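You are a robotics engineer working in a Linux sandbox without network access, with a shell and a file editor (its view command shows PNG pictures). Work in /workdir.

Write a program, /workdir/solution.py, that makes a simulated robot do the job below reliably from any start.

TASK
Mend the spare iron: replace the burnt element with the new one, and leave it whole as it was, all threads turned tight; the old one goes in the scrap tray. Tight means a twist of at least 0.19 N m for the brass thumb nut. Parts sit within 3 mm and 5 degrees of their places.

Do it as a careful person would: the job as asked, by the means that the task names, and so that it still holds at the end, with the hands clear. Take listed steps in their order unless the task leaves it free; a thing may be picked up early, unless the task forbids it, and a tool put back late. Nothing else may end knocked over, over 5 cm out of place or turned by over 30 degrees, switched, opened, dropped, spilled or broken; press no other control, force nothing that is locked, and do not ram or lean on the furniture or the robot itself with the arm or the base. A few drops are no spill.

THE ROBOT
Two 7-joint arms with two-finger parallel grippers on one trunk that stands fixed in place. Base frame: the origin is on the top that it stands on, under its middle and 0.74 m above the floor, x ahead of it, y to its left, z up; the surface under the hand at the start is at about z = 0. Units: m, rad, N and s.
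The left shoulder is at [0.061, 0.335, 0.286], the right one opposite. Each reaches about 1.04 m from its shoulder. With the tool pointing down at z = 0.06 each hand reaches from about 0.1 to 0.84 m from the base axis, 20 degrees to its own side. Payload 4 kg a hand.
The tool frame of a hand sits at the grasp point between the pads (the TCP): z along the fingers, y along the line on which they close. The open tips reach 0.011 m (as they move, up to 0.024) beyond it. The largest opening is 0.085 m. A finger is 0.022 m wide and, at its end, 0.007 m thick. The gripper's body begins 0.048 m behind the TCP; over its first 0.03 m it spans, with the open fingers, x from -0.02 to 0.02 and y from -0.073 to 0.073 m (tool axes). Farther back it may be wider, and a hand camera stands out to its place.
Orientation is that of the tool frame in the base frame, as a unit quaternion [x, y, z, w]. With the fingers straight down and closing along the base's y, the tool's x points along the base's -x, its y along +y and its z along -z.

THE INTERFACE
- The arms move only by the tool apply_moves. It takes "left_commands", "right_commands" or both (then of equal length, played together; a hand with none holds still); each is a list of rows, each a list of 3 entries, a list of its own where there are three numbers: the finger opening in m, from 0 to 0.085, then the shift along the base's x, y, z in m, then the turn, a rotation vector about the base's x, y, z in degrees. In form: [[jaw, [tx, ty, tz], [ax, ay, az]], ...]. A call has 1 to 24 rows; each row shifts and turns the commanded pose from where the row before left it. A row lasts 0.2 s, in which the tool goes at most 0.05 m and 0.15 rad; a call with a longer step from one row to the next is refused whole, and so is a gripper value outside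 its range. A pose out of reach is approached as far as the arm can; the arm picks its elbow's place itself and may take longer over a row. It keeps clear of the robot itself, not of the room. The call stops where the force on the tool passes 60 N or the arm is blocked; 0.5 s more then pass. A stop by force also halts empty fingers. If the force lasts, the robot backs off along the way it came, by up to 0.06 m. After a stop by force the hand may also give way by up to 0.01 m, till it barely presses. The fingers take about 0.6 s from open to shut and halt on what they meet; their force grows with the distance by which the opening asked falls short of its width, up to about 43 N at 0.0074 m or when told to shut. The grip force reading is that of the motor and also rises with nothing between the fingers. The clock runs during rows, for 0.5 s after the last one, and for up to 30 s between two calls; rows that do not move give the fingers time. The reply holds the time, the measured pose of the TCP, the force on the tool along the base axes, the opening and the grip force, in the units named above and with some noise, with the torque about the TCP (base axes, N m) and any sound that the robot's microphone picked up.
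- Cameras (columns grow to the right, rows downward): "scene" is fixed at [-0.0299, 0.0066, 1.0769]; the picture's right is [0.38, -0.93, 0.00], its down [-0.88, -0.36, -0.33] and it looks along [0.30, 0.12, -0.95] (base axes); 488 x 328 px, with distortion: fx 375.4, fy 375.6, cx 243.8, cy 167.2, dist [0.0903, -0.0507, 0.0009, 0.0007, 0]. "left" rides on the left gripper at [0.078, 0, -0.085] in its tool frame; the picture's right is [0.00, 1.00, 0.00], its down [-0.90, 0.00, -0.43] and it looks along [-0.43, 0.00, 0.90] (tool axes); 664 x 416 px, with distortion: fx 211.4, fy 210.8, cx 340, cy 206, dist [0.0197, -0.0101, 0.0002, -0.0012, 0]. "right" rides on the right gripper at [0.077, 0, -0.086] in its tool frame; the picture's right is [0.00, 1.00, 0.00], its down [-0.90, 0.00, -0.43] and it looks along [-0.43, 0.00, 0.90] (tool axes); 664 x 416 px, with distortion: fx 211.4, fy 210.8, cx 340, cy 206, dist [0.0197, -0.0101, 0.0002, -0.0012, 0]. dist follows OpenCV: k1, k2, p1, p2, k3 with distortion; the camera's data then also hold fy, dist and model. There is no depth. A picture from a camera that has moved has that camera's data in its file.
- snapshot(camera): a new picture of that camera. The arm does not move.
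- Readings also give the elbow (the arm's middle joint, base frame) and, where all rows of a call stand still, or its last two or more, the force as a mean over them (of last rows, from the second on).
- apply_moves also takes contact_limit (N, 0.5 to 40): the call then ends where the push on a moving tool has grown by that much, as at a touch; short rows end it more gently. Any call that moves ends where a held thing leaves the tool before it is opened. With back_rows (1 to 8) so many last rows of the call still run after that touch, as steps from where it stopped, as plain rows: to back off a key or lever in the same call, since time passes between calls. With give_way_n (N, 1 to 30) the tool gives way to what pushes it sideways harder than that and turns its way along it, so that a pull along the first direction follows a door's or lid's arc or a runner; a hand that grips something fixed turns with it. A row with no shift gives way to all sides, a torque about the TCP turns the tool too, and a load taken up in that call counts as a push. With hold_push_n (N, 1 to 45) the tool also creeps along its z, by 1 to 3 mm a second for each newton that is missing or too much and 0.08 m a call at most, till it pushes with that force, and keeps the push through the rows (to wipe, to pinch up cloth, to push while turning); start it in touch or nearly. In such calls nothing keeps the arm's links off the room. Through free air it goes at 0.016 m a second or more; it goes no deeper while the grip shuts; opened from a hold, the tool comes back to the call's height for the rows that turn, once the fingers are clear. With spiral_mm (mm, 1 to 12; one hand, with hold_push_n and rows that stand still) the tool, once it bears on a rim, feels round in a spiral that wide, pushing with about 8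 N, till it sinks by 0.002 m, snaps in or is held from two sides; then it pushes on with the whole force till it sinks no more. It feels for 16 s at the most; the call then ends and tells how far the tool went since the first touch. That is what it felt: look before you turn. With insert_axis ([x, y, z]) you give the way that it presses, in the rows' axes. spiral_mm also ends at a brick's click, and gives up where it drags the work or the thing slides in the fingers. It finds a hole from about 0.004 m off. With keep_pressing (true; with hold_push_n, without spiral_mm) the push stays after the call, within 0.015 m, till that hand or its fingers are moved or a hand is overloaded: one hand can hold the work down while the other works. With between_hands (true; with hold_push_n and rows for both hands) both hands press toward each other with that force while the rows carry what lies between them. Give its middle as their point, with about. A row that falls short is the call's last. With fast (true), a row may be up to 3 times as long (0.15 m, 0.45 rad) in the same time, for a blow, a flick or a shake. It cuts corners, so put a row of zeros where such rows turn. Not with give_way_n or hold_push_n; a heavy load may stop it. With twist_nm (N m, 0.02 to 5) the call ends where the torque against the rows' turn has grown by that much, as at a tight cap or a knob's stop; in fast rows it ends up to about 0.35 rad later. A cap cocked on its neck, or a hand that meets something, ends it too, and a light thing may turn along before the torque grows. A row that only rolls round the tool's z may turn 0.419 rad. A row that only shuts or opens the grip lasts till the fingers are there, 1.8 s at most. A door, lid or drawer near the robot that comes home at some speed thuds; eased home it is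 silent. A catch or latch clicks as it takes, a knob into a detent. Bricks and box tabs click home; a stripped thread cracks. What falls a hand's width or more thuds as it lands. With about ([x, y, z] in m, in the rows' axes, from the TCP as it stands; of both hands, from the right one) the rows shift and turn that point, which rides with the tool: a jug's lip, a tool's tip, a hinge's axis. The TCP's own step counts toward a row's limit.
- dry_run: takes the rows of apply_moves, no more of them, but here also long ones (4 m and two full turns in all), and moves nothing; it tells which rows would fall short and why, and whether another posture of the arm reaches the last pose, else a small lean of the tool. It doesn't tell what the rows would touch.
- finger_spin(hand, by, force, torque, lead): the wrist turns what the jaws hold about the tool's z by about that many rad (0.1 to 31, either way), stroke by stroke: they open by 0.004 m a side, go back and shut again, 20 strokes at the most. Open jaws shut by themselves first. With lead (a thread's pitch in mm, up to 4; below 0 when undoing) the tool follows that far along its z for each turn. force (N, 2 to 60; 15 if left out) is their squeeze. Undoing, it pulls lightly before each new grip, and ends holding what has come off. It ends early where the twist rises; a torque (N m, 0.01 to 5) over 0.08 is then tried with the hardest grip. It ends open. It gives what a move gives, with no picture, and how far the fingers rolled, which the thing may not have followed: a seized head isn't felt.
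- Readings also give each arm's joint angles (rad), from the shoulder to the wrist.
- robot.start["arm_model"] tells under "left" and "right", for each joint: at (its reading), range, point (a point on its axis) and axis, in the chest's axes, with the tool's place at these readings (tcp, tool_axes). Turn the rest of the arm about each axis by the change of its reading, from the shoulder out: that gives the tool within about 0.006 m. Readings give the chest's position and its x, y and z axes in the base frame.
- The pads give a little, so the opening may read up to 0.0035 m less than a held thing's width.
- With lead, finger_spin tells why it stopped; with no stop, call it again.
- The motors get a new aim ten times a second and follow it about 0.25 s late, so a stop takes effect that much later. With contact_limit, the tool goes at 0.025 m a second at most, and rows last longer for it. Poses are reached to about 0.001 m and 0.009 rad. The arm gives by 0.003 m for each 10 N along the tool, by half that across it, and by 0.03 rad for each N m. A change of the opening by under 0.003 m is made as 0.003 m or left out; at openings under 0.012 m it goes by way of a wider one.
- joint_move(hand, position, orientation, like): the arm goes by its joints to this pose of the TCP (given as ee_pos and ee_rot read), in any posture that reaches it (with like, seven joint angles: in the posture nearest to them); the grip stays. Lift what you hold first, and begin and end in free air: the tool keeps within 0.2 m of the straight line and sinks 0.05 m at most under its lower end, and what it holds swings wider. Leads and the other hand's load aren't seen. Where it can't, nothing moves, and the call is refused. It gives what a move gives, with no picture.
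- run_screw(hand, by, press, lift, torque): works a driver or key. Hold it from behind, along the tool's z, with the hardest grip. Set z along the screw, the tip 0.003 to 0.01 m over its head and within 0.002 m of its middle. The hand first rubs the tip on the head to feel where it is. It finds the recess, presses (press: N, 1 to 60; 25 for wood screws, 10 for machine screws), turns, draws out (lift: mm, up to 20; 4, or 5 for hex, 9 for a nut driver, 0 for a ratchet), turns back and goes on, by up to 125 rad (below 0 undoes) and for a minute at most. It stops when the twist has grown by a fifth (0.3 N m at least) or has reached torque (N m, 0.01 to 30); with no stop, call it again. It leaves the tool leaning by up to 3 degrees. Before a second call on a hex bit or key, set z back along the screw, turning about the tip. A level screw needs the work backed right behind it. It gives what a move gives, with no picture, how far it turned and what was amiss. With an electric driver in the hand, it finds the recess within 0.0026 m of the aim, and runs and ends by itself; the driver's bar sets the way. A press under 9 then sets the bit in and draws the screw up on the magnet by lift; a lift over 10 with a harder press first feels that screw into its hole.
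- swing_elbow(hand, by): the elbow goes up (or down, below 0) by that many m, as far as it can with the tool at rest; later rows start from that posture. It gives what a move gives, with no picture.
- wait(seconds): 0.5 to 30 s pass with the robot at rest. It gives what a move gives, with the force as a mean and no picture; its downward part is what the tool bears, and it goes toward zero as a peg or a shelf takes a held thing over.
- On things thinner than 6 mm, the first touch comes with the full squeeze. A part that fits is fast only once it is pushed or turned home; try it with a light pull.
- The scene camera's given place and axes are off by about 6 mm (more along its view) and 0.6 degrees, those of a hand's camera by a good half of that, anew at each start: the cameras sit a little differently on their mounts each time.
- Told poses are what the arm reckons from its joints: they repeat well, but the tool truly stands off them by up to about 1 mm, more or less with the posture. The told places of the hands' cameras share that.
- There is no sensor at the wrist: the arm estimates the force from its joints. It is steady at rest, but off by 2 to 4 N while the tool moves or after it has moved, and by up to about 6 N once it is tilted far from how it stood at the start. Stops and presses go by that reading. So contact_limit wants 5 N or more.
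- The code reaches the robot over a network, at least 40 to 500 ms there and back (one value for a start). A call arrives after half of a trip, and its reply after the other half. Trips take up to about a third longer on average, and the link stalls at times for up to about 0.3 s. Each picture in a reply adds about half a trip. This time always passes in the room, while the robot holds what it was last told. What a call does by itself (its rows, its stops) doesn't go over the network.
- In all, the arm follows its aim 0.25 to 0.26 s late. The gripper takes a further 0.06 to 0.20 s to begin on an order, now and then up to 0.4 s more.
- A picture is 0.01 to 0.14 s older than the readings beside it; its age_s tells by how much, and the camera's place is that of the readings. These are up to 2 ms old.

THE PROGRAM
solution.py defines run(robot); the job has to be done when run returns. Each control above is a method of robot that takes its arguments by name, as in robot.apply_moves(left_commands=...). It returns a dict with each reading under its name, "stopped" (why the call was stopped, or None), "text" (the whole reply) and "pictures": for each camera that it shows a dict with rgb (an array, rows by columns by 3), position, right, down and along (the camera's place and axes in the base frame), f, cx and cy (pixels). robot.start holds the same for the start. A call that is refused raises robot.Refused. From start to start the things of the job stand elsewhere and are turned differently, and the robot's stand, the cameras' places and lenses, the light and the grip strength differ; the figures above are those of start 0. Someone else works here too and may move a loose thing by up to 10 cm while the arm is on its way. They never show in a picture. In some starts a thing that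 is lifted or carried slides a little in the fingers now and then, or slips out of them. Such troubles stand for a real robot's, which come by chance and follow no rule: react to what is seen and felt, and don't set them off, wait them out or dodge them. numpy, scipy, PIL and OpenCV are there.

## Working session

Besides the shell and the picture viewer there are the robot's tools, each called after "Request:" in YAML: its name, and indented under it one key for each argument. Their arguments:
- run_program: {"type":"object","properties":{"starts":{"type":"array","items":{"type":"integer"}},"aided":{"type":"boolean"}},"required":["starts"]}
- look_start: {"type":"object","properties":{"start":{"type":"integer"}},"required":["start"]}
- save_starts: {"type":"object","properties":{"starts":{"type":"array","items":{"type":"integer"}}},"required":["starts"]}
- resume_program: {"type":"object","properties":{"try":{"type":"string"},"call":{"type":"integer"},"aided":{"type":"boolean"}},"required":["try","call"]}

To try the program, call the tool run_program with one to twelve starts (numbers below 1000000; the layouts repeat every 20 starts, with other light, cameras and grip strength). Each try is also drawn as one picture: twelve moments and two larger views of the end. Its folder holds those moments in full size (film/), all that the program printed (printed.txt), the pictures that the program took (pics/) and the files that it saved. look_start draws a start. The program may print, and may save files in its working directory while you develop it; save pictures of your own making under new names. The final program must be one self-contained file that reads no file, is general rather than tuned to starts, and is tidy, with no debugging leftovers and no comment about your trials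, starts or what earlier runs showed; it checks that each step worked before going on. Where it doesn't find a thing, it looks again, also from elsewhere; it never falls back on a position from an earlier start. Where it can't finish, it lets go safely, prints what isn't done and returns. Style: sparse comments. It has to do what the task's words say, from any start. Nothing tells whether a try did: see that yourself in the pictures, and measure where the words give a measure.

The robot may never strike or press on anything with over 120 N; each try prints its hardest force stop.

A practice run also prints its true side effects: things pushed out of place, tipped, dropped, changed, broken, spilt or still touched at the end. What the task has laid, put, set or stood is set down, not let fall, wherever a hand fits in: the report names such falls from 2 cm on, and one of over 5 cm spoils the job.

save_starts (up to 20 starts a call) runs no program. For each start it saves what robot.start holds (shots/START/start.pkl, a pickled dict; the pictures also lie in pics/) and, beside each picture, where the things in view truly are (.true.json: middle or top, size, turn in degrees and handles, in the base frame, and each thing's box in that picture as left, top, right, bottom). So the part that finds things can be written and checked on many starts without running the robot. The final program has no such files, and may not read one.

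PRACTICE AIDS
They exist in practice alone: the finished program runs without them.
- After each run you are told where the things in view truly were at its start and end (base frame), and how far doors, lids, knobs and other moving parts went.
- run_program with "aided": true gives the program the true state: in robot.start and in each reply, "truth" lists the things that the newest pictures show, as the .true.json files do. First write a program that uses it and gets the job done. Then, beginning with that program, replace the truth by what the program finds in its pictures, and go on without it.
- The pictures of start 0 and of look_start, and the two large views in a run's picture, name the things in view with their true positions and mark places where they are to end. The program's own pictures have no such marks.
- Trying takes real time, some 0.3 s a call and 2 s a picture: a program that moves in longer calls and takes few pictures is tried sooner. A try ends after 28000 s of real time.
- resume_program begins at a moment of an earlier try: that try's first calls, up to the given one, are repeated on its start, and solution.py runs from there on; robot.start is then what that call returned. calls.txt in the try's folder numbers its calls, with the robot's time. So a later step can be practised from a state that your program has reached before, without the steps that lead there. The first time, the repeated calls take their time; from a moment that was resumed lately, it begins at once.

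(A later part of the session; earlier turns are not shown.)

Request:
run_program:
  starts: [64,65,66,67,68,69,70,71,72,73,74,75]
  aided: true

```text
start 64: the program ran to its end; ended at 1341 s after 714 calls; force stops 0; side effects: none; picture: runs/033_start64/film.png
truly, at the start (base frame, m): new element middle [0.352, -0.299, 0.012], turned -27.0 degrees; iron cover middle [0.28, 0.072, 0.072], turned -90.0 degrees; brass thumb nut middle [0.28, 0.173, 0.064], turned -90.0 degrees; brass thumb nut middle [0.28, -0.008, 0.064], turned -90.0 degrees; scrap tray top [0.252, 0.43, 0.004], turned -76.0 degrees; soleplate middle [0.28, 0.072, 0.038], turned -90.0 degrees; rubber service mat middle [0.28, 0.07, 0.005], turned -90.0 degrees; iron leaflet middle [0.622, 0.043, 0.133], turned -90.0 degrees; scrap tray middle [0.252, 0.43, 0.014], turned -76.0 degrees
truly, at the end (base frame, m): iron cover middle [0.279, 0.07, 0.072], turned -90.0 degrees; brass thumb nut middle [0.281, 0.171, 0.064], turned 117.0 degrees; brass thumb nut middle [0.28, -0.01, 0.064], turned 116.0 degrees; burnt element middle [0.253, 0.43, 0.016], turned 104.0 degrees; scrap tray top [0.252, 0.43, 0.004], turned -76.0 degrees; rubber service mat middle [0.28, 0.069, 0.005], turned -90.0 degrees; soleplate middle [0.28, 0.07, 0.038], turned -90.0 degrees; scrap tray middle [0.252, 0.43, 0.014], turned -76.0 degrees; iron leaflet middle [0.622, 0.043, 0.133], turned -90.0 degrees
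injected drop of heel nut (289.6 125.5 150.0 y-20.28 t0.06)
Trying to take the heel nut off: the heel nut slipped.
injected drop of heel nut (479.9 -466.4 74.3 y44.88 t89.82)
Trying to take the heel nut off: the heel nut slipped.
step 10 ok t 1338.2 calls 712
The iron is mended.

start 65: the program ran to its end; ended at 1293 s after 530 calls; force stops 0; side effects: none; picture: runs/033_start65/film.png
truly, at the start (base frame, m): new element middle [0.298, -0.265, 0.012], turned 122.0 degrees; iron cover middle [0.28, 0.022, 0.072], turned -90.0 degrees; brass thumb nut middle [0.28, 0.123, 0.064], turned -90.0 degrees; brass thumb nut middle [0.28, -0.058, 0.064], turned -90.0 degrees; scrap tray top [0.294, 0.345, 0.004], turned -89.0 degrees; iron leaflet middle [0.626, 0.058, 0.133], turned -89.0 degrees; soleplate middle [0.28, 0.022, 0.038], turned -90.0 degrees; rubber service mat middle [0.28, 0.02, 0.005], turned -90.0 degrees; scrap tray middle [0.294, 0.345, 0.014], turned -89.0 degrees
truly, at the end (base frame, m): new element middle [0.279, 0.025, 0.033], turned -90.0 degrees; pressure plate middle [0.279, 0.025, 0.036], turned -90.0 degrees; iron cover middle [0.481, 0.135, 0.032], turned -57.0 degrees; brass thumb nut middle [0.33, -0.105, 0.016], turned 74.0 degrees; brass thumb nut middle [0.229, -0.105, 0.016], turned 104.0 degrees; burnt element middle [0.295, 0.348, 0.016], turned 91.0 degrees; scrap tray top [0.294, 0.345, 0.004], turned -89.0 degrees; striped t-shirt middle [0.218, -0.711, 0.032], its own corners (two of the hem, then the upper outer ends) [[0.139, -0.715, 0.001], [0.211, -0.707, 0.001], [0.268, -0.809, 0.001], [0.164, -0.634, 0.001]], the middle of its top edge [0.302, -0.733, 0.005], 20% lying open; scrap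 tray middle [0.294, 0.345, 0.014], turned -89.0 degrees
injected drop of cover (387.9 205.7 85.4 y-90.53 t0.04)
Trying to fit the cover: the cover slipped.
Trying to fit the cover: the cover is nowhere to be seen.
Trying to fit the cover: the cover is nowhere to be seen.
Trying to fit the cover: the cover is nowhere to be seen.
Trying to fit the cover: the cover is nowhere to be seen.
Trying to fit the cover: the cover is nowhere to be seen.
Trying to fit the cover: the cover is nowhere to be seen.
step 8 FAILED t 1287.2 calls 529
Not done: fit the cover; screw the heel nut on tight; screw the nose nut on tight

start 66: the program ran to its end; ended at 1002 s after 578 calls; force stops 0; side effects: none; picture: runs/033_start66/film.png
truly, at the start (base frame, m): new element middle [0.268, -0.319, 0.012], turned 139.0 degrees; iron cover middle [0.28, -0.028, 0.072], turned -90.0 degrees; brass thumb nut middle [0.28, 0.073, 0.064], turned -90.0 degrees; brass thumb nut middle [0.28, -0.108, 0.064], turned -90.0 degrees; scrap tray top [0.333, 0.321, 0.004], turned -76.0 degrees; iron leaflet middle [0.626, -0.069, 0.133], turned -90.0 degrees; scrap tray middle [0.333, 0.321, 0.014], turned -76.0 degrees; soleplate middle [0.28, -0.028, 0.038], turned -90.0 degrees; rubber service mat middle [0.28, -0.03, 0.005], turned -90.0 degrees
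truly, at the end (base frame, m): iron cover middle [0.278, -0.029, 0.072], turned -90.0 degrees; brass thumb nut middle [0.278, 0.072, 0.064], turned -107.0 degrees; brass thumb nut middle [0.278, -0.109, 0.064], turned -134.0 degrees; burnt element middle [0.333, 0.323, 0.016], turned 105.0 degrees; scrap tray top [0.333, 0.321, 0.004], turned -76.0 degrees; rubber service mat middle [0.28, -0.03, 0.005], turned -90.0 degrees; soleplate middle [0.278, -0.029, 0.038], turned -90.0 degrees; iron leaflet middle [0.626, -0.069, 0.133], turned -90.0 degrees; scrap tray middle [0.333, 0.321, 0.014], turned -76.0 degrees
injected drop of pressure plate (376.4 -33.9 84.9 y-89.89 t0.07)
Trying to fit the pressure plate: the pressure plate slipped.
injected drop of pressure plate (299.0 50.7 90.1 y-89.64 t1.54)
Trying to fit the pressure plate: the pressure plate slipped.
step 10 ok t 1000.0 calls 576
The iron is mended.

start 67: the program ran to its end; ended at 1126 s after 589 calls; force stops 0; side effects: none; picture: runs/033_start67/film.png
truly, at the start (base frame, m): new element middle [0.306, -0.262, 0.012], turned -12.0 degrees; iron cover middle [0.23, 0.022, 0.072], turned -90.0 degrees; brass thumb nut middle [0.23, 0.123, 0.064], turned -90.0 degrees; brass thumb nut middle [0.23, -0.058, 0.064], turned -90.0 degrees; scrap tray top [0.252, 0.375, 0.004], turned -107.0 degrees; iron leaflet middle [0.568, -0.008, 0.133], turned -91.0 degrees; rubber service mat middle [0.23, 0.02, 0.005], turned -90.0 degrees; soleplate middle [0.23, 0.022, 0.038], turned -90.0 degrees; scrap tray middle [0.252, 0.375, 0.014], turned -107.0 degrees
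truly, at the end (base frame, m): iron cover middle [0.231, 0.021, 0.072], turned -90.0 degrees; brass thumb nut middle [0.232, 0.123, 0.064], turned 112.0 degrees; brass thumb nut middle [0.231, -0.058, 0.064], turned -175.0 degrees; burnt element middle [0.253, 0.377, 0.016], turned 73.0 degrees; scrap tray top [0.252, 0.375, 0.004], turned -107.0 degrees; rubber service mat middle [0.23, 0.02, 0.005], turned -90.0 degrees; soleplate middle [0.231, 0.021, 0.038], turned -90.0 degrees; iron leaflet middle [0.568, -0.008, 0.133], turned -91.0 degrees; scrap tray middle [0.252, 0.375, 0.014], turned -107.0 degrees
injected drop of cover (255.6 144.6 85.6 y-90.00 t0.51)
Trying to take the cover off: the cover slipped.
Trying to put the burnt element in the scrap tray: the burnt element slipped.
injected drop of burnt element (229.3 123.9 51.9 y-89.84 t0.23)
Trying to put the burnt element in the scrap tray: the burnt element slipped.
step 10 ok t 1123.7 calls 587
The iron is mended.

start 68: the program ran to its end; ended at 1042 s after 576 calls; force stops 0; side effects: none; picture: runs/033_start68/film.png
truly, at the start (base frame, m): new element middle [0.273, -0.459, 0.012], turned -43.0 degrees; iron cover middle [0.23, -0.128, 0.072], turned -90.0 degrees; brass thumb nut middle [0.23, -0.027, 0.064], turned -90.0 degrees; brass thumb nut middle [0.23, -0.208, 0.064], turned -90.0 degrees; scrap tray top [0.233, 0.227, 0.004], turned -85.0 degrees; iron leaflet middle [0.574, -0.13, 0.133], turned -90.0 degrees; soleplate middle [0.23, -0.128, 0.038], turned -90.0 degrees; rubber service mat middle [0.23, -0.13, 0.005], turned -90.0 degrees
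truly, at the end (base frame, m): iron cover middle [0.231, -0.127, 0.072], turned -90.0 degrees; brass thumb nut middle [0.232, -0.025, 0.064], turned -146.0 degrees; brass thumb nut middle [0.231, -0.206, 0.064], turned -146.0 degrees; burnt element middle [0.234, 0.229, 0.016], turned -85.0 degrees; scrap tray top [0.233, 0.227, 0.004], turned -85.0 degrees; rubber service mat middle [0.231, -0.129, 0.005], turned -90.0 degrees; soleplate middle [0.231, -0.127, 0.038], turned -91.0 degrees; striped t-shirt middle [0.168, -0.861, 0.032], its own corners (two of the hem, then the upper outer ends) [[0.089, -0.865, 0.001], [0.161, -0.857, 0.001], [0.217, -0.959, 0.001], [0.113, -0.784, 0.001]], the middle of its top edge [0.252, -0.883, 0.005], 20% lying open; iron leaflet middle [0.574, -0.13, 0.133], turned -90.0 degrees
injected drop of heel nut (279.2 -254.5 35.0 y-179.73 t0.23)
Trying to screw the heel nut on tight: the heel nut slipped.
step 10 ok t 1039.6 calls 574
The iron is mended.

start 69: the program ran to its end; ended at 1673 s after 802 calls; force stops 0; side effects: none; picture: runs/033_start69/film.png
truly, at the start (base frame, m): new element middle [0.318, -0.365, 0.012], turned -45.0 degrees; iron cover middle [0.28, -0.078, 0.072], turned -90.0 degrees; brass thumb nut middle [0.28, 0.023, 0.064], turned -90.0 degrees; brass thumb nut middle [0.28, -0.158, 0.064], turned -90.0 degrees; scrap tray top [0.311, 0.262, 0.004], turned -82.0 degrees; scrap tray middle [0.311, 0.262, 0.014], turned -82.0 degrees; iron leaflet middle [0.615, -0.101, 0.133], turned -87.0 degrees; soleplate middle [0.28, -0.078, 0.038], turned -90.0 degrees; rubber service mat middle [0.28, -0.08, 0.005], turned -90.0 degrees
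truly, at the end (base frame, m): iron cover middle [0.311, -0.096, 0.072], turned -75.0 degrees; brass thumb nut middle [0.285, 0.002, 0.063], turned -133.0 degrees; brass thumb nut middle [0.332, -0.173, 0.063], turned -57.0 degrees; burnt element middle [0.311, 0.262, 0.016], turned 98.0 degrees; scrap tray top [0.311, 0.262, 0.004], turned -82.0 degrees; soleplate middle [0.311, -0.096, 0.038], turned -75.0 degrees; rubber service mat middle [0.281, -0.081, 0.004], turned -90.0 degrees; iron leaflet middle [0.615, -0.101, 0.133], turned -87.0 degrees
injected drop of heel nut (281.8 21.3 150.4 y-99.17 t0.32)
Trying to take the heel nut off: the heel nut slipped.
injected drop of nose nut (229.8 -206.4 49.3 y-179.89 t0.12)
Trying to take the nose nut off: the nose nut slipped.
Trying to fit the new element: the left arm was stopped: it fell short.
Trying to fit the new element: the soleplate is not where it was.
Trying to fit the new element: the soleplate is not where it was.
Trying to fit the new element: the soleplate is not where it was.
step 10 ok t 1670.2 calls 800
The iron is mended.

start 70: the program ran to its end; ended at 1275 s after 735 calls; force stops 0; side effects: none; picture: runs/033_start70/film.png
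truly, at the start (base frame, m): new element middle [0.255, -0.323, 0.012], turned -143.0 degrees; iron cover middle [0.28, -0.028, 0.072], turned -90.0 degrees; brass thumb nut middle [0.28, 0.073, 0.064], turned -90.0 degrees; brass thumb nut middle [0.28, -0.108, 0.064], turned -90.0 degrees; scrap tray top [0.269, 0.325, 0.004], turned -96.0 degrees; iron leaflet middle [0.626, -0.024, 0.133], turned -89.0 degrees; soleplate middle [0.28, -0.028, 0.038], turned -90.0 degrees; scrap tray middle [0.269, 0.325, 0.014], turned -96.0 degrees; rubber service mat middle [0.28, -0.03, 0.005], turned -90.0 degrees
truly, at the end (base frame, m): new element middle [0.279, -0.027, 0.033], turned -91.0 degrees; pressure plate middle [0.279, -0.028, 0.036], turned -90.0 degrees; iron cover middle [0.279, -0.029, 0.072], turned -91.0 degrees; brass thumb nut middle [0.28, 0.072, 0.064], turned -119.0 degrees; brass thumb nut middle [0.278, -0.109, 0.064], turned 45.0 degrees; burnt element middle [0.27, 0.324, 0.016], turned 84.0 degrees; scrap tray top [0.269, 0.325, 0.004], turned -96.0 degrees; rubber service mat middle [0.28, -0.03, 0.005], turned -90.0 degrees; soleplate middle [0.279, -0.029, 0.038], turned -90.0 degrees; iron leaflet middle [0.626, -0.024, 0.133], turned -89.0 degrees; scrap tray middle [0.269, 0.325, 0.014], turned -96.0 degrees
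injected drop of nose nut (256.3 -130.6 84.3 y-140.85 t0.23)
Trying to take the nose nut off: the nose nut slipped.
injected drop of nose nut (394.6 -120.5 91.5 y9.92 t174.02)
Trying to take the nose nut off: the nose nut slipped.
step 10 ok t 1273.2 calls 733
The iron is mended.

start 71: the program ran to its end; ended at 953 s after 547 calls; force stops 0; side effects: mend sole was pushed out of place; picture: runs/033_start71/film.png
truly, at the start (base frame, m): new element middle [0.26, -0.255, 0.012], turned -108.0 degrees; iron cover middle [0.23, 0.072, 0.072], turned -90.0 degrees; brass thumb nut middle [0.23, 0.173, 0.064], turned -90.0 degrees; brass thumb nut middle [0.23, -0.008, 0.064], turned -90.0 degrees; scrap tray top [0.277, 0.432, 0.004], turned -74.0 degrees; scrap tray middle [0.277, 0.432, 0.014], turned -74.0 degrees; iron leaflet middle [0.573, 0.081, 0.133], turned -92.0 degrees; soleplate middle [0.23, 0.072, 0.038], turned -90.0 degrees; rubber service mat middle [0.23, 0.07, 0.005], turned -90.0 degrees
truly, at the end (base frame, m): new element middle [0.218, -0.206, 0.012], turned -90.0 degrees; pressure plate middle [0.376, -0.077, 0.013], turned -90.0 degrees; iron cover middle [0.391, 0.172, 0.05], turned -90.0 degrees; brass thumb nut middle [0.28, -0.056, 0.016], turned -5.0 degrees; brass thumb nut middle [0.14, -0.082, 0.013], turned 96.0 degrees; burnt element middle [0.276, 0.432, 0.016], turned -73.0 degrees; scrap tray top [0.277, 0.432, 0.004], turned -74.0 degrees; soleplate middle [0.161, 0.043, 0.038], turned -158.0 degrees; rubber service mat middle [0.23, 0.07, 0.004], turned -90.0 degrees; scrap tray middle [0.277, 0.432, 0.014], turned -74.0 degrees; iron leaflet middle [0.573, 0.081, 0.133], turned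 -92.0 degrees
injected drop of heel nut (229.5 172.6 116.6 y26.13 t0.14)
Trying to take the heel nut off: the heel nut slipped.
injected drop of nose nut (179.9 -55.7 85.4 y-180.00 t0.17)
Trying to take the nose nut off: the nose nut slipped.
Trying to fit the new element: the left arm was stopped: it fell short.
Trying to fit the new element: the soleplate is not where it was.
Trying to fit the new element: the soleplate is not where it was.
Trying to fit the new element: the soleplate is not where it was.
Trying to fit the new element: the soleplate is not where it was.
Trying to fit the new element: the soleplate is not where it was.
Trying to fit the new element: the soleplate is not where it was.
step 6 FAILED t 937.1 calls 534
Not done: fit the new element; fit the pressure plate; fit the cover; screw the heel nut on tight; screw the nose nut on tight

start 72: the program ran to its end; ended at 1032 s after 567 calls; force stops 0; side effects: none; picture: runs/033_start72/film.png
truly, at the start (base frame, m): new element middle [0.308, -0.253, 0.012], turned -152.0 degrees; iron cover middle [0.28, 0.072, 0.072], turned -90.0 degrees; brass thumb nut middle [0.28, 0.173, 0.064], turned -90.0 degrees; brass thumb nut middle [0.28, -0.008, 0.064], turned -90.0 degrees; scrap tray top [0.28, 0.395, 0.004], turned -70.0 degrees; scrap tray middle [0.28, 0.395, 0.014], turned -70.0 degrees; soleplate middle [0.28, 0.072, 0.038], turned -90.0 degrees; rubber service mat middle [0.28, 0.07, 0.005], turned -90.0 degrees; iron leaflet middle [0.617, 0.065, 0.133], turned -94.0 degrees
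truly, at the end (base frame, m): iron cover middle [0.281, 0.07, 0.072], turned -90.0 degrees; brass thumb nut middle [0.281, 0.172, 0.064], turned 111.0 degrees; brass thumb nut middle [0.281, -0.009, 0.064], turned 114.0 degrees; burnt element middle [0.281, 0.395, 0.016], turned 110.0 degrees; scrap tray top [0.28, 0.395, 0.004], turned -70.0 degrees; rubber service mat middle [0.28, 0.07, 0.005], turned -90.0 degrees; soleplate middle [0.281, 0.07, 0.038], turned -90.0 degrees; iron leaflet middle [0.617, 0.065, 0.133], turned -94.0 degrees; scrap tray middle [0.28, 0.395, 0.014], turned -70.0 degrees
injected drop of pressure plate (305.9 149.9 84.4 y-89.72 t0.08)
Trying to take the pressure plate off: the pressure plate slipped.
injected drop of pressure plate (425.6 38.1 39.6 y-89.94 t0.22)
Trying to take the pressure plate off: the pressure plate slipped.
step 10 ok t 1030.1 calls 565
The iron is mended.

start 73: the program ran to its end; ended at 1053 s after 574 calls; force stops 0; side effects: none; picture: runs/033_start73/film.png
truly, at the start (base frame, m): new element middle [0.309, -0.385, 0.012], turned -94.0 degrees; iron cover middle [0.28, -0.028, 0.072], turned -90.0 degrees; brass thumb nut middle [0.28, 0.073, 0.064], turned -90.0 degrees; brass thumb nut middle [0.28, -0.108, 0.064], turned -90.0 degrees; scrap tray top [0.309, 0.318, 0.004], turned -102.0 degrees; iron leaflet middle [0.626, 0.019, 0.133], turned -91.0 degrees; scrap tray middle [0.309, 0.318, 0.014], turned -102.0 degrees; soleplate middle [0.28, -0.028, 0.038], turned -90.0 degrees; rubber service mat middle [0.28, -0.03, 0.005], turned -90.0 degrees
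truly, at the end (base frame, m): iron cover middle [0.28, -0.029, 0.072], turned -90.0 degrees; brass thumb nut middle [0.28, 0.073, 0.064], turned -143.0 degrees; brass thumb nut middle [0.28, -0.108, 0.064], turned -74.0 degrees; burnt element middle [0.309, 0.317, 0.016], turned 78.0 degrees; rubber service mat middle [0.28, -0.03, 0.005], turned -90.0 degrees; soleplate middle [0.28, -0.029, 0.038], turned -90.0 degrees; striped t-shirt middle [0.218, -0.761, 0.032], its own corners (two of the hem, then the upper outer ends) [[0.139, -0.765, 0.001], [0.211, -0.757, 0.001], [0.267, -0.859, 0.001], [0.163, -0.684, 0.001]], the middle of its top edge [0.302, -0.783, 0.005], 20% lying open; iron leaflet middle [0.626, 0.019, 0.133], turned -91.0 degrees
injected drop of nose nut (228.2 -156.1 48.6 y179.89 t0.09)
Trying to take the nose nut off: the nose nut slipped.
injected drop of new element (305.3 -175.1 84.5 y-94.82 t0.11)
Trying to fit the new element: the new element slipped.
step 10 ok t 1050.1 calls 572
The iron is mended.

start 74: the program ran to its end; ended at 1061 s after 634 calls; force stops 0; side effects: none; picture: runs/033_start74/film.png
truly, at the start (base frame, m): new element middle [0.309, -0.29, 0.012], turned -19.0 degrees; iron cover middle [0.28, 0.022, 0.072], turned -90.0 degrees; brass thumb nut middle [0.28, 0.123, 0.064], turned -90.0 degrees; brass thumb nut middle [0.28, -0.058, 0.064], turned -90.0 degrees; scrap tray top [0.269, 0.343, 0.004], turned -101.0 degrees; iron leaflet middle [0.618, -0.003, 0.133], turned -89.0 degrees; scrap tray middle [0.269, 0.343, 0.014], turned -101.0 degrees; rubber service mat middle [0.28, 0.02, 0.005], turned -90.0 degrees; soleplate middle [0.28, 0.022, 0.038], turned -90.0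 degrees
truly, at the end (base frame, m): iron cover middle [0.28, 0.025, 0.072], turned -90.0 degrees; brass thumb nut middle [0.279, -0.054, 0.064], turned -154.0 degrees; burnt element middle [0.267, 0.334, 0.016], turned 79.0 degrees; rubber service mat middle [0.28, 0.022, 0.005], turned -90.0 degrees; soleplate middle [0.279, 0.025, 0.038], turned -90.0 degrees; striped t-shirt middle [0.218, -0.711, 0.032], its own corners (two of the hem, then the upper outer ends) [[0.139, -0.715, 0.001], [0.211, -0.707, 0.001], [0.268, -0.809, 0.001], [0.164, -0.634, 0.001]], the middle of its top edge [0.302, -0.733, 0.005], 20% lying open; iron leaflet middle [0.618, -0.003, 0.133], turned -89.0 degrees; scrap tray middle [0.269, 0.343, 0.014], turned -101.0 degrees
injected drop of cover (379.4 208.2 85.0 y-89.06 t0.09)
Trying to take the cover off: the cover slipped.
injected drop of heel nut (329.1 -104.9 40.6 y179.90 t0.11)
Trying to screw the heel nut on tight: the heel nut slipped.
step 10 ok t 1058.2 calls 632
The iron is mended.

start 75: the program ran to its end; ended at 1036 s after 605 calls; force stops 0; side effects: none; picture: runs/033_start75/film.png
truly, at the start (base frame, m): new element middle [0.3, -0.294, 0.012], turned -26.0 degrees; iron cover middle [0.28, -0.028, 0.072], turned -90.0 degrees; brass thumb nut middle [0.28, 0.073, 0.064], turned -90.0 degrees; brass thumb nut middle [0.28, -0.108, 0.064], turned -90.0 degrees; scrap tray top [0.318, 0.307, 0.004], turned -105.0 degrees; scrap tray middle [0.318, 0.307, 0.014], turned -105.0 degrees; iron leaflet middle [0.62, -0.03, 0.133], turned -90.0 degrees; soleplate middle [0.28, -0.028, 0.038], turned -90.0 degrees; rubber service mat middle [0.28, -0.03, 0.005], turned -90.0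 degrees
truly, at the end (base frame, m): iron cover middle [0.282, -0.029, 0.072], turned -90.0 degrees; brass thumb nut middle [0.281, 0.072, 0.064], turned -142.0 degrees; brass thumb nut middle [0.282, -0.109, 0.064], turned -140.0 degrees; burnt element middle [0.318, 0.306, 0.016], turned -105.0 degrees; rubber service mat middle [0.28, -0.03, 0.005], turned -90.0 degrees; soleplate middle [0.281, -0.029, 0.038], turned -90.0 degrees; striped t-shirt middle [0.218, -0.761, 0.032], its own corners (two of the hem, then the upper outer ends) [[0.139, -0.765, 0.001], [0.211, -0.757, 0.001], [0.268, -0.859, 0.001], [0.164, -0.684, 0.001]], the middle of its top edge [0.302, -0.783, 0.005], 20% lying open; iron leaflet middle [0.62, -0.03, 0.133], turned -90.0 degrees
injected drop of pressure plate (329.8 25.8 84.0 y-89.63 t0.17)
Trying to take the pressure plate off: the pressure plate slipped.
injected drop of nose nut (229.3 -155.2 34.8 y-179.79 t0.11)
Trying to screw the nose nut on tight: the nose nut slipped.
step 10 ok t 1033.6 calls 603
The iron is mended.
```

```bash
cd /workdir; wc -l src/*.py; cat runs/033_start69/log.txt | cut -c1-220 | tail -150
```

```text
   75 src/a_head.py
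  218 src/b_view.py
  144 src/c_parts.py
  188 src/d_find.py
  290 src/e_arm.py
  508 src/f_bench.py
  339 src/g_job.py
 1762 total
 658 1352.2  look 171 right (284.9 2.8 89.0 y10.78 t179.89) w 0.0317 F [1.2 1.5 0.1]
 658 1352.2  settle [v171] heel nut (283.1 2.2 59.5 y161.45 t0.00) d [ 0.  -0.1 -0.5] [-0.  0. -0.] met 0.84 vis 0.47
 659 1353.9  go (284.6 2.7 87.5 y10.88 t179.89) err (-0.3 -0.5 0.3 a0.2) F [ 0.  1. -0.]
 661 1359.7  spin -270 got -0.1 drift [ 0.2  1.6 -0.7] F [ 2.  2. -0.] T [0.08, 0.31, 0.06] w 0.024
 663 1365.8  spin 270 got -0.1 drift [1.2 0.5 0.4] F [ 1.  0. -0.] T [-0.04, 0.14, 0.17] w 0.0317
 664 1365.8  look 172 right (285.5 2.7 87.8 y10.91 t179.74) w 0.0317 F [ 1.3  0.5 -0.4]
 664 1365.8  settle [v172] heel nut (283.2 2.3 58.5 y161.45 t0.00) d [-0.  -0.1 -1. ] [-0.  0.  0.] met 0.82 vis 0.47
 665 1367.5  go (284.7 2.8 86.5 y10.94 t179.91) err (-0.2 -0.6 -0.2 a0.1) F [1. 1. 1.]
 667 1373.4  spin -270 got -0.3 drift [-0.2  1.6 -0.6] F [ 2.  2. -0.] T [0.25, 0.15, -0.01] w 0.024
 669 1379.3  spin 270 got 0.5 drift [ 0.3 -0.5  0.1] F [ 0. -0. -1.] T [0.15, 0.14, 0.09] w 0.0317
 670 1379.3  look 173 right (284.7 2.2 87.0 y11.25 t179.74) w 0.0317 F [ 0.4 -0.1 -1.1]
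 670 1379.3  settle [v173] heel nut (283.2 2.4 57.5 y161.45 t0.00) d [ 0.  -0.1 -1. ] [-0.  0.  0.] met 0.91 vis 0.47
 672 1385.5  spin -270 got -0.1 drift [ 0.2  1.  -1. ] F [ 1.  3. -0.] T [0.05, 0.03, 0.11] w 0.024
 674 1391.8  spin 270 got 0.4 drift [0.1 0.1 0.1] F [ 2.  1. -2.] T [0.06, 0.18, 0.09] w 0.0317
 675 1391.8  look 174 right (284.2 2.4 87.0 y11.14 t179.64) w 0.0317 F [ 1.7  0.7 -2.1]
 675 1391.8  settle [v174] heel nut (283.4 2.4 56.6 y161.45 t0.00) d [-0.2 -0.  -0.9] [-0.  0. -0.] met 0.88 vis 0.47
 676 1393.5  go (284.5 2.7 85.0 y10.92 t179.81) err (-0.5 -0.6 0.2 a0.2) F [ 1.  1. -1.]
 678 1399.2  spin -270 got -0.3 drift [ 0.1  1.5 -0.8] F [1. 2. 1.] T [0.26, 0.04, 0.21] w 0.024
 680 1404.9  spin 270 got 0.3 drift [ 0.4  0.3 -0.5] F [1. 1. 0.] T [-0.02, 0.1, 0.17] w 0.0317
 681 1404.9  look 175 right (284.5 2.5 85.0 y11.14 t179.74) w 0.0317 F [0.6 1.  0. ]
 681 1404.9  settle [v175] heel nut (283.5 2.4 56.1 y161.45 t0.00) d [-0.1 -0.  -0.5] [-0.  0.  0.] met 0.95 vis 0.47
 683 1411.3  spin -270 got 0.1 drift [0.  0.4 1.6] F [ 1. -1.  1.] T [0.11, 0.1, 0.21] w 0.025
 685 1417.4  spin 270 got -0.0 drift [ 0.4 -0.2  0. ] F [ 1.  0. -0.] T [0.1, 0.1, 0.12] w 0.0307
 686 1417.4  look 176 right (284.9 2.1 85.4 y10.78 t179.84) w 0.0307 F [ 0.7  0.3 -0.5]
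 686 1417.4  settle [v176] heel nut (283.4 2.4 55.9 y161.45 t0.00) d [ 0.2 -0.  -0.2] [-0.  0. -0.] met 0.89 vis 0.47
 688 1421.2  spin -90 got 0.2 drift [-0.4  0.4 -1.1] F [ 2.  1. -1.] T [-0.12, 0.05, 0.22] w 0.025
 690 1435.1  !! finger_spin {'hand': 'right', 'by': 1.0, 'torque': 0.22, 'lead': 1} fingers rolled: 0.017 | strokes: 2 | stopped: the twist at the wrist rose to the torque asked for
 692 1438.0     T new element [0.309, -0.095, 0.033] -75.0 0
 692 1438.0     T iron cover [0.311, -0.096, 0.072] -75.0 0
 692 1438.0     T brass thumb nut [0.284, 0.002, 0.063] -133.0 0
 692 1438.0     T brass thumb nut [0.231, -0.207, 0.016] -174.0 0
 692 1438.0     T burnt element [0.311, 0.262, 0.016] 98.0 0
 692 1438.0     T soleplate [0.31, -0.096, 0.038] -75.0 0
 692 1438.0     T rubber service mat [0.281, -0.081, 0.004] -90.0 0
 692 1438.0     T scrap tray [0.311, 0.262, 0.014] -82.0 0
 692 1438.0  ===== 10 screw the nose nut on tight
 692 1438.0  plan_nut nose nut right -> [right (-3.5 3.5 27.4 y-45.00 t165.00) False]
 692 1438.0  take right nose nut (-3.5 3.5 27.4 y-45.00 t165.00)
 695 1446.4    go (249.7 -207.9 84.7 y-180.00 t165.00) err (-0.4 -0.3 0.1 a0.2) F [2. 0. 0.]
 696 1446.4    look 177 right (249.3 -208.2 84.8 y179.77 t164.94) w 0.0371 F [2.  0.3 0.4]
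 696 1446.4    settle [v177] nose nut (232.6 -207.0 9.0 y-135.00 t0.00) d [ 0.8  0.9 -0.1] [ 0. -0.  0.] met 0.93 vis 0.47
 697 1450.6    feel right (237.6 -207.0 36.4 y-180.00 t165.00) -> 0.0000
 698 1450.6    look 178 right (237.7 -206.3 36.0 y179.79 t165.07) w 0.0371 F [ 1.3  2.3 -0.1]
 698 1450.6    settle [v178] nose nut (232.7 -207.5 8.8 y-135.00 t0.00) d [ 0.  -0.5 -0.2] [ 0. -0.  0.] met 0.93 vis 0.47
 699 1452.7  lift right
 700 1454.4    feel right (237.6 -206.8 51.3 y179.96 t165.01) 20 -> 0.0000
 702 1455.9    look 179 right (237.6 -207.3 67.9 y179.77 t165.18) w 0.0250 F [ 1.2  2.1 -2.1]
 702 1455.9    settle [v179] nose nut (232.8 -207.5 40.5 y-135.23 t0.16) d [ 0.2  0.2 -0. ] [-0.03  0.   -0.  ] met 1.00 vis 0.32
 702 1455.9  put_aside right
 702 1455.9    set_down right (392.7 -204.1 9.0 y-135.99 t0.00)
 702 1455.9      route right 0.112 0 of 1 rows 6 cost 0.000
 704 1460.0      go (397.7 -203.9 76.4 y179.01 t165.02) err (0.1 -0.1 0.1 a0.2) F [ 2.  0. -1.]
 705 1460.0      look 180 right (397.8 -204.0 76.5 y178.86 t165.07) w 0.0250 F [ 2.2  0.3 -0.6]
 705 1460.0      settle [v180] nose nut (392.8 -204.5 49.0 y-136.14 t0.14) d [ 0.3  0.2 -0.1] [ 0.01  0.01 -0.  ] met 1.00 vis 0.32
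 706 1461.8      go (397.8 -203.6 73.4 y179.01 t165.01) err (0.2 0.3 -0.0 a0.1) F [ 2.  1. -1.]
 707 1464.7      feel right (397.8 -203.6 35.4 y179.01 t165.01) -> 0.0000
 707 1464.7      release right
 710 1467.5      look 181 right (410.7 -203.7 84.3 y179.08 t164.94) w 0.0336 F [ 1.2  1.4 -1.1]
 710 1467.5      settle [v181] nose nut (394.1 -204.8 0.0 y-135.99 t0.00) d [ 1.3 -0.7  0. ] [ 0. -0.  0.] met 0.91 vis 0.47
 710 1467.5  plan_nut nose nut right -> [right (0.0 0.0 28.0 y-30.00 t180.00) True]
 710 1467.5  look_round [ 0.311  -0.0954  0.0202] 0.1500 right
 713 1476.2    go (311.0 -95.4 170.2 y124.50 t180.00) err (-0.2 -0.8 -0.3 a0.3) F [ 1. -0.  1.]
 714 1476.2    look 182 right (310.8 -96.2 169.9 y124.82 t179.89) w 0.0851 F [ 0.8 -0.4  1. ]
 716 1482.5    go (311.0 -95.4 170.2 y-120.50 t180.00) err (-0.1 0.7 0.6 a0.2) F [ 1. -0.  1.]
 717 1482.5    look 183 right (310.9 -94.7 170.8 y-120.51 t179.77) w 0.0851 F [ 1.  -0.1  0.7]
 719 1488.7    go (311.0 -95.4 170.2 y-5.50 t180.00) err (0.2 0.1 -0.5 a0.2) F [ 2.  1. -0.]
 720 1488.7    look 184 right (311.2 -95.3 169.7 y-5.62 t179.84) w 0.0851 F [ 2.2  0.7 -0.3]
 720 1488.7  settle [v182 v183 v184] cover (284.5 2.5 21.4 y-74.68 t0.07) d [ 0.1  0.4 -0.6] [ 0.    0.07 -0.07] met 0.80 vis 0.52
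 720 1488.7  take right nose nut (0.0 0.0 28.0 y-30.00 t180.00)
 723 1498.4    go (394.1 -204.8 78.0 y-165.99 t180.00) err (0.1 0.0 -0.3 a0.0) F [ 2.  1. -2.]
 724 1498.4    look 185 right (394.2 -204.8 77.7 y-165.99 t180.00) w 0.0368 F [ 1.8  1.  -1.8]
 724 1498.4    settle [v185] nose nut (393.8 -205.1 0.0 y-135.99 t0.00) d [-0.3 -0.3 -0. ] [-0.  0.  0.] met 0.96 vis 0.47
 725 1502.6    feel right (393.8 -205.1 28.0 y-165.99 t180.00) -> 0.0000
 726 1502.6    look 186 right (393.7 -204.9 28.1 y-165.99 t179.84) w 0.0368 F [ 1.   0.5 -0.5]
 726 1502.6    settle [v186] nose nut (394.2 -205.5 -0.0 y-135.99 t0.00) d [ 0.4 -0.5 -0. ] [ 0.  0. -0.] met 0.95 vis 0.47
 727 1504.9  lift right
 728 1506.6    feel right (393.8 -205.0 43.0 y-165.99 t179.97) 20 -> 0.0000
 730 1508.2    look 187 right (393.6 -205.0 68.2 y-165.99 t179.84) w 0.0243 F [ 2.6  1.2 -2.1]
 730 1508.2    settle [v187] nose nut (393.8 -205.5 40.1 y-135.99 t0.20) d [ 0.3  0.5 -0.1] [-0.    0.04 -0.  ] met 0.98 vis 0.31
 730 1508.2  start_nut right nose nut
 730 1508.2    route right 0.178 239 of 240 rows 23 cost 0.000
 733 1517.2    go (332.1 -172.7 125.1 y-14.88 t179.96) err (0.1 -0.1 -0.4 a0.2) F [ 1. -0. -0.]
 734 1517.2    look 188 right (332.2 -172.8 124.7 y-14.70 t179.84) w 0.0243 F [ 1.3 -0.2 -0.5]
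 734 1517.2    settle [v188] nose nut (331.8 -172.0 96.2 y15.30 t0.15) d [-0.6  0.4 -0.5] [0.   0.03 0.  ] met 0.94 vis 0.31
 735 1519.2    go (332.8 -173.0 99.5 y-14.88 t179.94) err (-0.4 -0.1 0.1 a0.2) F [ 1.  0. -0.]
 736 1520.9      !! apply_moves {'contact_limit': 6} stopped in row 3 (right hand): the force on the tool changed by as much as was asked; the commanded pose now lies on the row's line, as far along as the tool got
 738 1523.3    feel right (332.8 -173.0 91.0 y-14.88 t179.94) 6 -> 0.0000
 739 1523.3    look 189 right (332.4 -173.0 91.4 y-14.82 t179.77) w 0.0243 F [-0.8  0.   1.2]
 739 1523.3    settle [v189] nose nut (331.9 -171.8 62.7 y15.18 t0.14) d [-0.   0.3 -0.2] [0.01 0.03 0.  ] met 0.91 vis 0.32
 740 1528.6  spin -270 got -0.3 drift [ 0.5  0.5 -0.9] F [ 0. -1. -1.] T [0.09, 0.14, 0.15] w 0.0243
 741 1528.6  look 190 right (332.9 -172.5 90.5 y74.89 t179.74) w 0.0243 F [ 0.5 -1.  -0.9]
 741 1528.6  settle [v190] nose nut (332.0 -172.8 61.8 y104.89 t0.11) d [ 0.  -0.4  0. ] [ 0.02  0.05 -0.  ] met 1.00 vis 0.31
 743 1535.2  spin 270 got 0.1 drift [ 0.3 -0.2  0.6] F [ 1.  0. -0.] T [0.01, 0.05, 0.16] w 0.0314
 744 1535.2  look 191 right (333.2 -172.7 91.0 y-15.06 t179.74) w 0.0314 F [ 0.8  0.5 -0.5]
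 744 1535.2  settle [v191] nose nut (331.2 -172.6 61.2 y104.89 t0.00) d [ 0.5  0.8 -0.6] [-0.  0.  0.] met 0.85 vis 0.47
 745 1536.8  go (332.8 -172.8 89.2 y-15.14 t179.86) err (-0.1 0.3 0.3 a0.1) F [ 1.  1. -0.]
 748 1543.7  spin -270 got -0.0 drift [ 0.3  1.9 -1.3] F [ 0.  3. -1.] T [0.05, 0.15, 0.15] w 0.024
 750 1549.9  spin 270 got -0.1 drift [ 0.1 -0.4 -0.1] F [1. 0. 1.] T [0.14, 0.18, 0.13] w 0.0317
 751 1549.9  look 192 right (333.0 -172.8 88.4 y-15.17 t179.84) w 0.0317 F [1.2 0.1 1.3]
 751 1549.9  settle [v192] nose nut (331.1 -172.2 60.9 y104.89 t0.00) d [ 0.3 -0.  -0.3] [-0.  0. -0.] met 0.86 vis 0.47
 754 1557.1  spin -270 got -0.1 drift [ 0.3  1.5 -1.6] F [-1.  3. -1.] T [0.06, -0.09, 0.12] w 0.024
 756 1562.7  spin 270 got 0.0 drift [-0.2 -1.   0.4] F [ 0.  2. -1.] T [-0.23, 0.07, 0.09] w 0.0317
 757 1562.7  look 193 right (333.0 -173.4 87.2 y-15.29 t179.74) w 0.0317 F [ 0.4  1.5 -0.6]
 757 1562.7  settle [v193] nose nut (331.3 -172.2 59.8 y104.89 t0.00) d [ 0.  -0.2 -1.1] [-0. -0.  0.] met 0.91 vis 0.46
 759 1569.0  spin -270 got 0.2 drift [ 0.4  2.1 -1.2] F [-0.  2.  0.] T [0.22, 0.21, 0.03] w 0.024
 761 1575.1  spin 270 got 0.3 drift [-0.2 -0.4  0.3] F [ 1.  1. -2.] T [-0.06, 0.16, 0.16] w 0.0317
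 762 1575.1  look 194 right (332.9 -172.7 87.4 y-14.95 t179.64) w 0.0317 F [ 1.2  1.  -1.7]
 762 1575.1  settle [v194] nose nut (331.5 -172.2 59.3 y104.89 t0.00) d [-0.1 -0.2 -0.5] [-0.  0.  0.] met 0.88 vis 0.47
 764 1581.2  spin -270 got -0.4 drift [ 0.9  1.2 -0.9] F [ 1.  2. -0.] T [0.17, 0.03, 0.16] w 0.024
 766 1587.2  spin 270 got 0.2 drift [ 0.8 -0.4  0.1] F [ 0.  2. -1.] T [-0.24, -0.04, 0.26] w 0.0317
 767 1587.2  look 195 right (333.5 -173.3 86.9 y-14.95 t179.66) w 0.0317 F [ 0.2  2.2 -0.6]
 767 1587.2  settle [v195] nose nut (331.8 -172.2 58.2 y104.89 t0.00) d [-0.  -0.3 -1. ] [ 0. -0.  0.] met 0.95 vis 0.47
 769 1593.5  spin -270 got 0.1 drift [ 0.   1.6 -1.1] F [ 1.  2. -1.] T [0.2, 0.18, 0.22] w 0.024
 771 1599.4  spin 270 got 0.2 drift [ 0.3 -0.3 -0.2] F [ 2. -1. -1.] T [0.19, 0.28, 0.25] w 0.0317
 772 1599.4  look 196 right (333.1 -173.0 86.9 y-15.17 t179.64) w 0.0317 F [ 2.3 -0.9 -0.8]
 772 1599.4  settle [v196] nose nut (331.5 -172.3 57.6 y104.89 t0.00) d [-0.1  0.3 -0.7] [-0.  0.  0.] met 0.81 vis 0.47
 773 1601.2  go (333.1 -172.5 85.6 y-15.26 t179.75) err (-0.3 -0.2 0.4 a0.4) F [ 2.  1. -1.]
 775 1606.6  spin -270 got 0.1 drift [ 0.4  1.5 -1.2] F [-0.  1. -0.] T [0.24, 0.04, 0.15] w 0.024
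 777 1612.0  spin 270 got 0.5 drift [-0.1  0.1  0.5] F [ 1.  1. -0.] T [-0.03, 0.08, 0.1] w 0.0317
 778 1612.0  look 197 right (332.8 -172.5 86.4 y-14.70 t179.53) w 0.0317 F [ 0.6  0.8 -0.3]
 778 1612.0  settle [v197] nose nut (331.3 -172.3 56.9 y104.89 t0.00) d [ 0.1  0.2 -0.7] [-0.  0.  0.] met 0.95 vis 0.47
 780 1618.2  spin -270 got -0.3 drift [ 0.4  0.9 -1.1] F [1. 3. 1.] T [-0.02, 0.04, 0.26] w 0.0243
 782 1623.8  spin 270 got 0.0 drift [-0.1  0.6 -0.2] F [2. 1. 0.] T [-0.05, 0.16, 0.13] w 0.0317
 783 1623.8  look 198 right (332.7 -172.4 85.7 y-15.29 t179.74) w 0.0317 F [2.5 0.6 0.1]
 783 1623.8  settle [v198] nose nut (331.4 -172.3 56.2 y104.89 t0.00) d [-0.1 -0.1 -0.7] [ 0.  0. -0.] met 0.89 vis 0.47
 785 1630.1  spin -270 got 0.3 drift [0.4 0.9 1.4] F [0. 0. 2.] T [0.03, 0.26, 0.23] w 0.025
 787 1636.0  spin 270 got 0.1 drift [ 0.8 -0.1  0.1] F [2. 0. 0.] T [-0.05, 0.24, 0.19] w 0.0314
 788 1636.0  look 199 right (333.5 -172.4 86.1 y-15.17 t179.68) w 0.0314 F [1.6 0.5 0.2]
 788 1636.0  settle [v199] nose nut (331.8 -172.2 55.8 y104.89 t0.00) d [ 0.  -0.4 -0.4] [-0.  0. -0.] met 0.87 vis 0.47
 790 1642.6  spin -270 got -0.0 drift [-0.2  0.8  1.5] F [-0.  0.  3.] T [-0.08, 0.14, 0.3] w 0.025
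 792 1649.0  spin 270 got 0.5 drift [ 0.6 -0.1 -0.7] F [ 1.  0. -1.] T [0.12, 0.09, 0.14] w 0.0314
 793 1649.0  look 200 right (333.2 -172.7 86.6 y-15.17 t179.59) w 0.0314 F [ 1.2  0.  -1.4]
 793 1649.0  settle [v200] nose nut (331.6 -172.4 55.6 y104.89 t0.00) d [-0.1  0.3 -0.2] [-0.  0. -0.] met 0.93 vis 0.47
 794 1650.9  go (333.0 -172.5 85.0 y-15.25 t179.70) err (0.0 0.0 -0.1 a0.3) F [1. 0. 0.]
 796 1654.3  spin -90 got 0.8 drift [-0.7  0.6 -1.6] F [-1. -0. -1.] T [0.21, 0.34, 0.52] w 0.0243
 798 1667.3  !! finger_spin {'hand': 'right', 'by': 1.0, 'torque': 0.22, 'lead': 1} fingers rolled: 0.0 | strokes: 2 | stopped: the twist at the wrist rose to the torque asked for
 800 1670.2     T new element [0.31, -0.095, 0.033] -75.0 0
 800 1670.2     T iron cover [0.311, -0.096, 0.072] -75.0 0
 800 1670.2     T brass thumb nut [0.285, 0.002, 0.063] -133.0 0
 800 1670.2     T brass thumb nut [0.332, -0.173, 0.063] -57.0 0
 800 1670.2     T soleplate [0.311, -0.096, 0.038] -75.0 0
 800 1670.2     T rubber service mat [0.281, -0.081, 0.004] -90.0 0
 800 1670.2  ===== 99 take the hands away
 800 1670.2  free_hands 
 802 1673.2     T new element [0.31, -0.095, 0.033] -75.0 0
 802 1673.2     T iron cover [0.311, -0.096, 0.072] -75.0 0
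 802 1673.2     T brass thumb nut [0.285, 0.002, 0.063] -133.0 0
 802 1673.2     T brass thumb nut [0.332, -0.173, 0.063] -57.0 0
 802 1673.2     T soleplate [0.311, -0.096, 0.038] -75.0 0
 802 1673.2     T rubber service mat [0.281, -0.081, 0.004] -90.0 0
```

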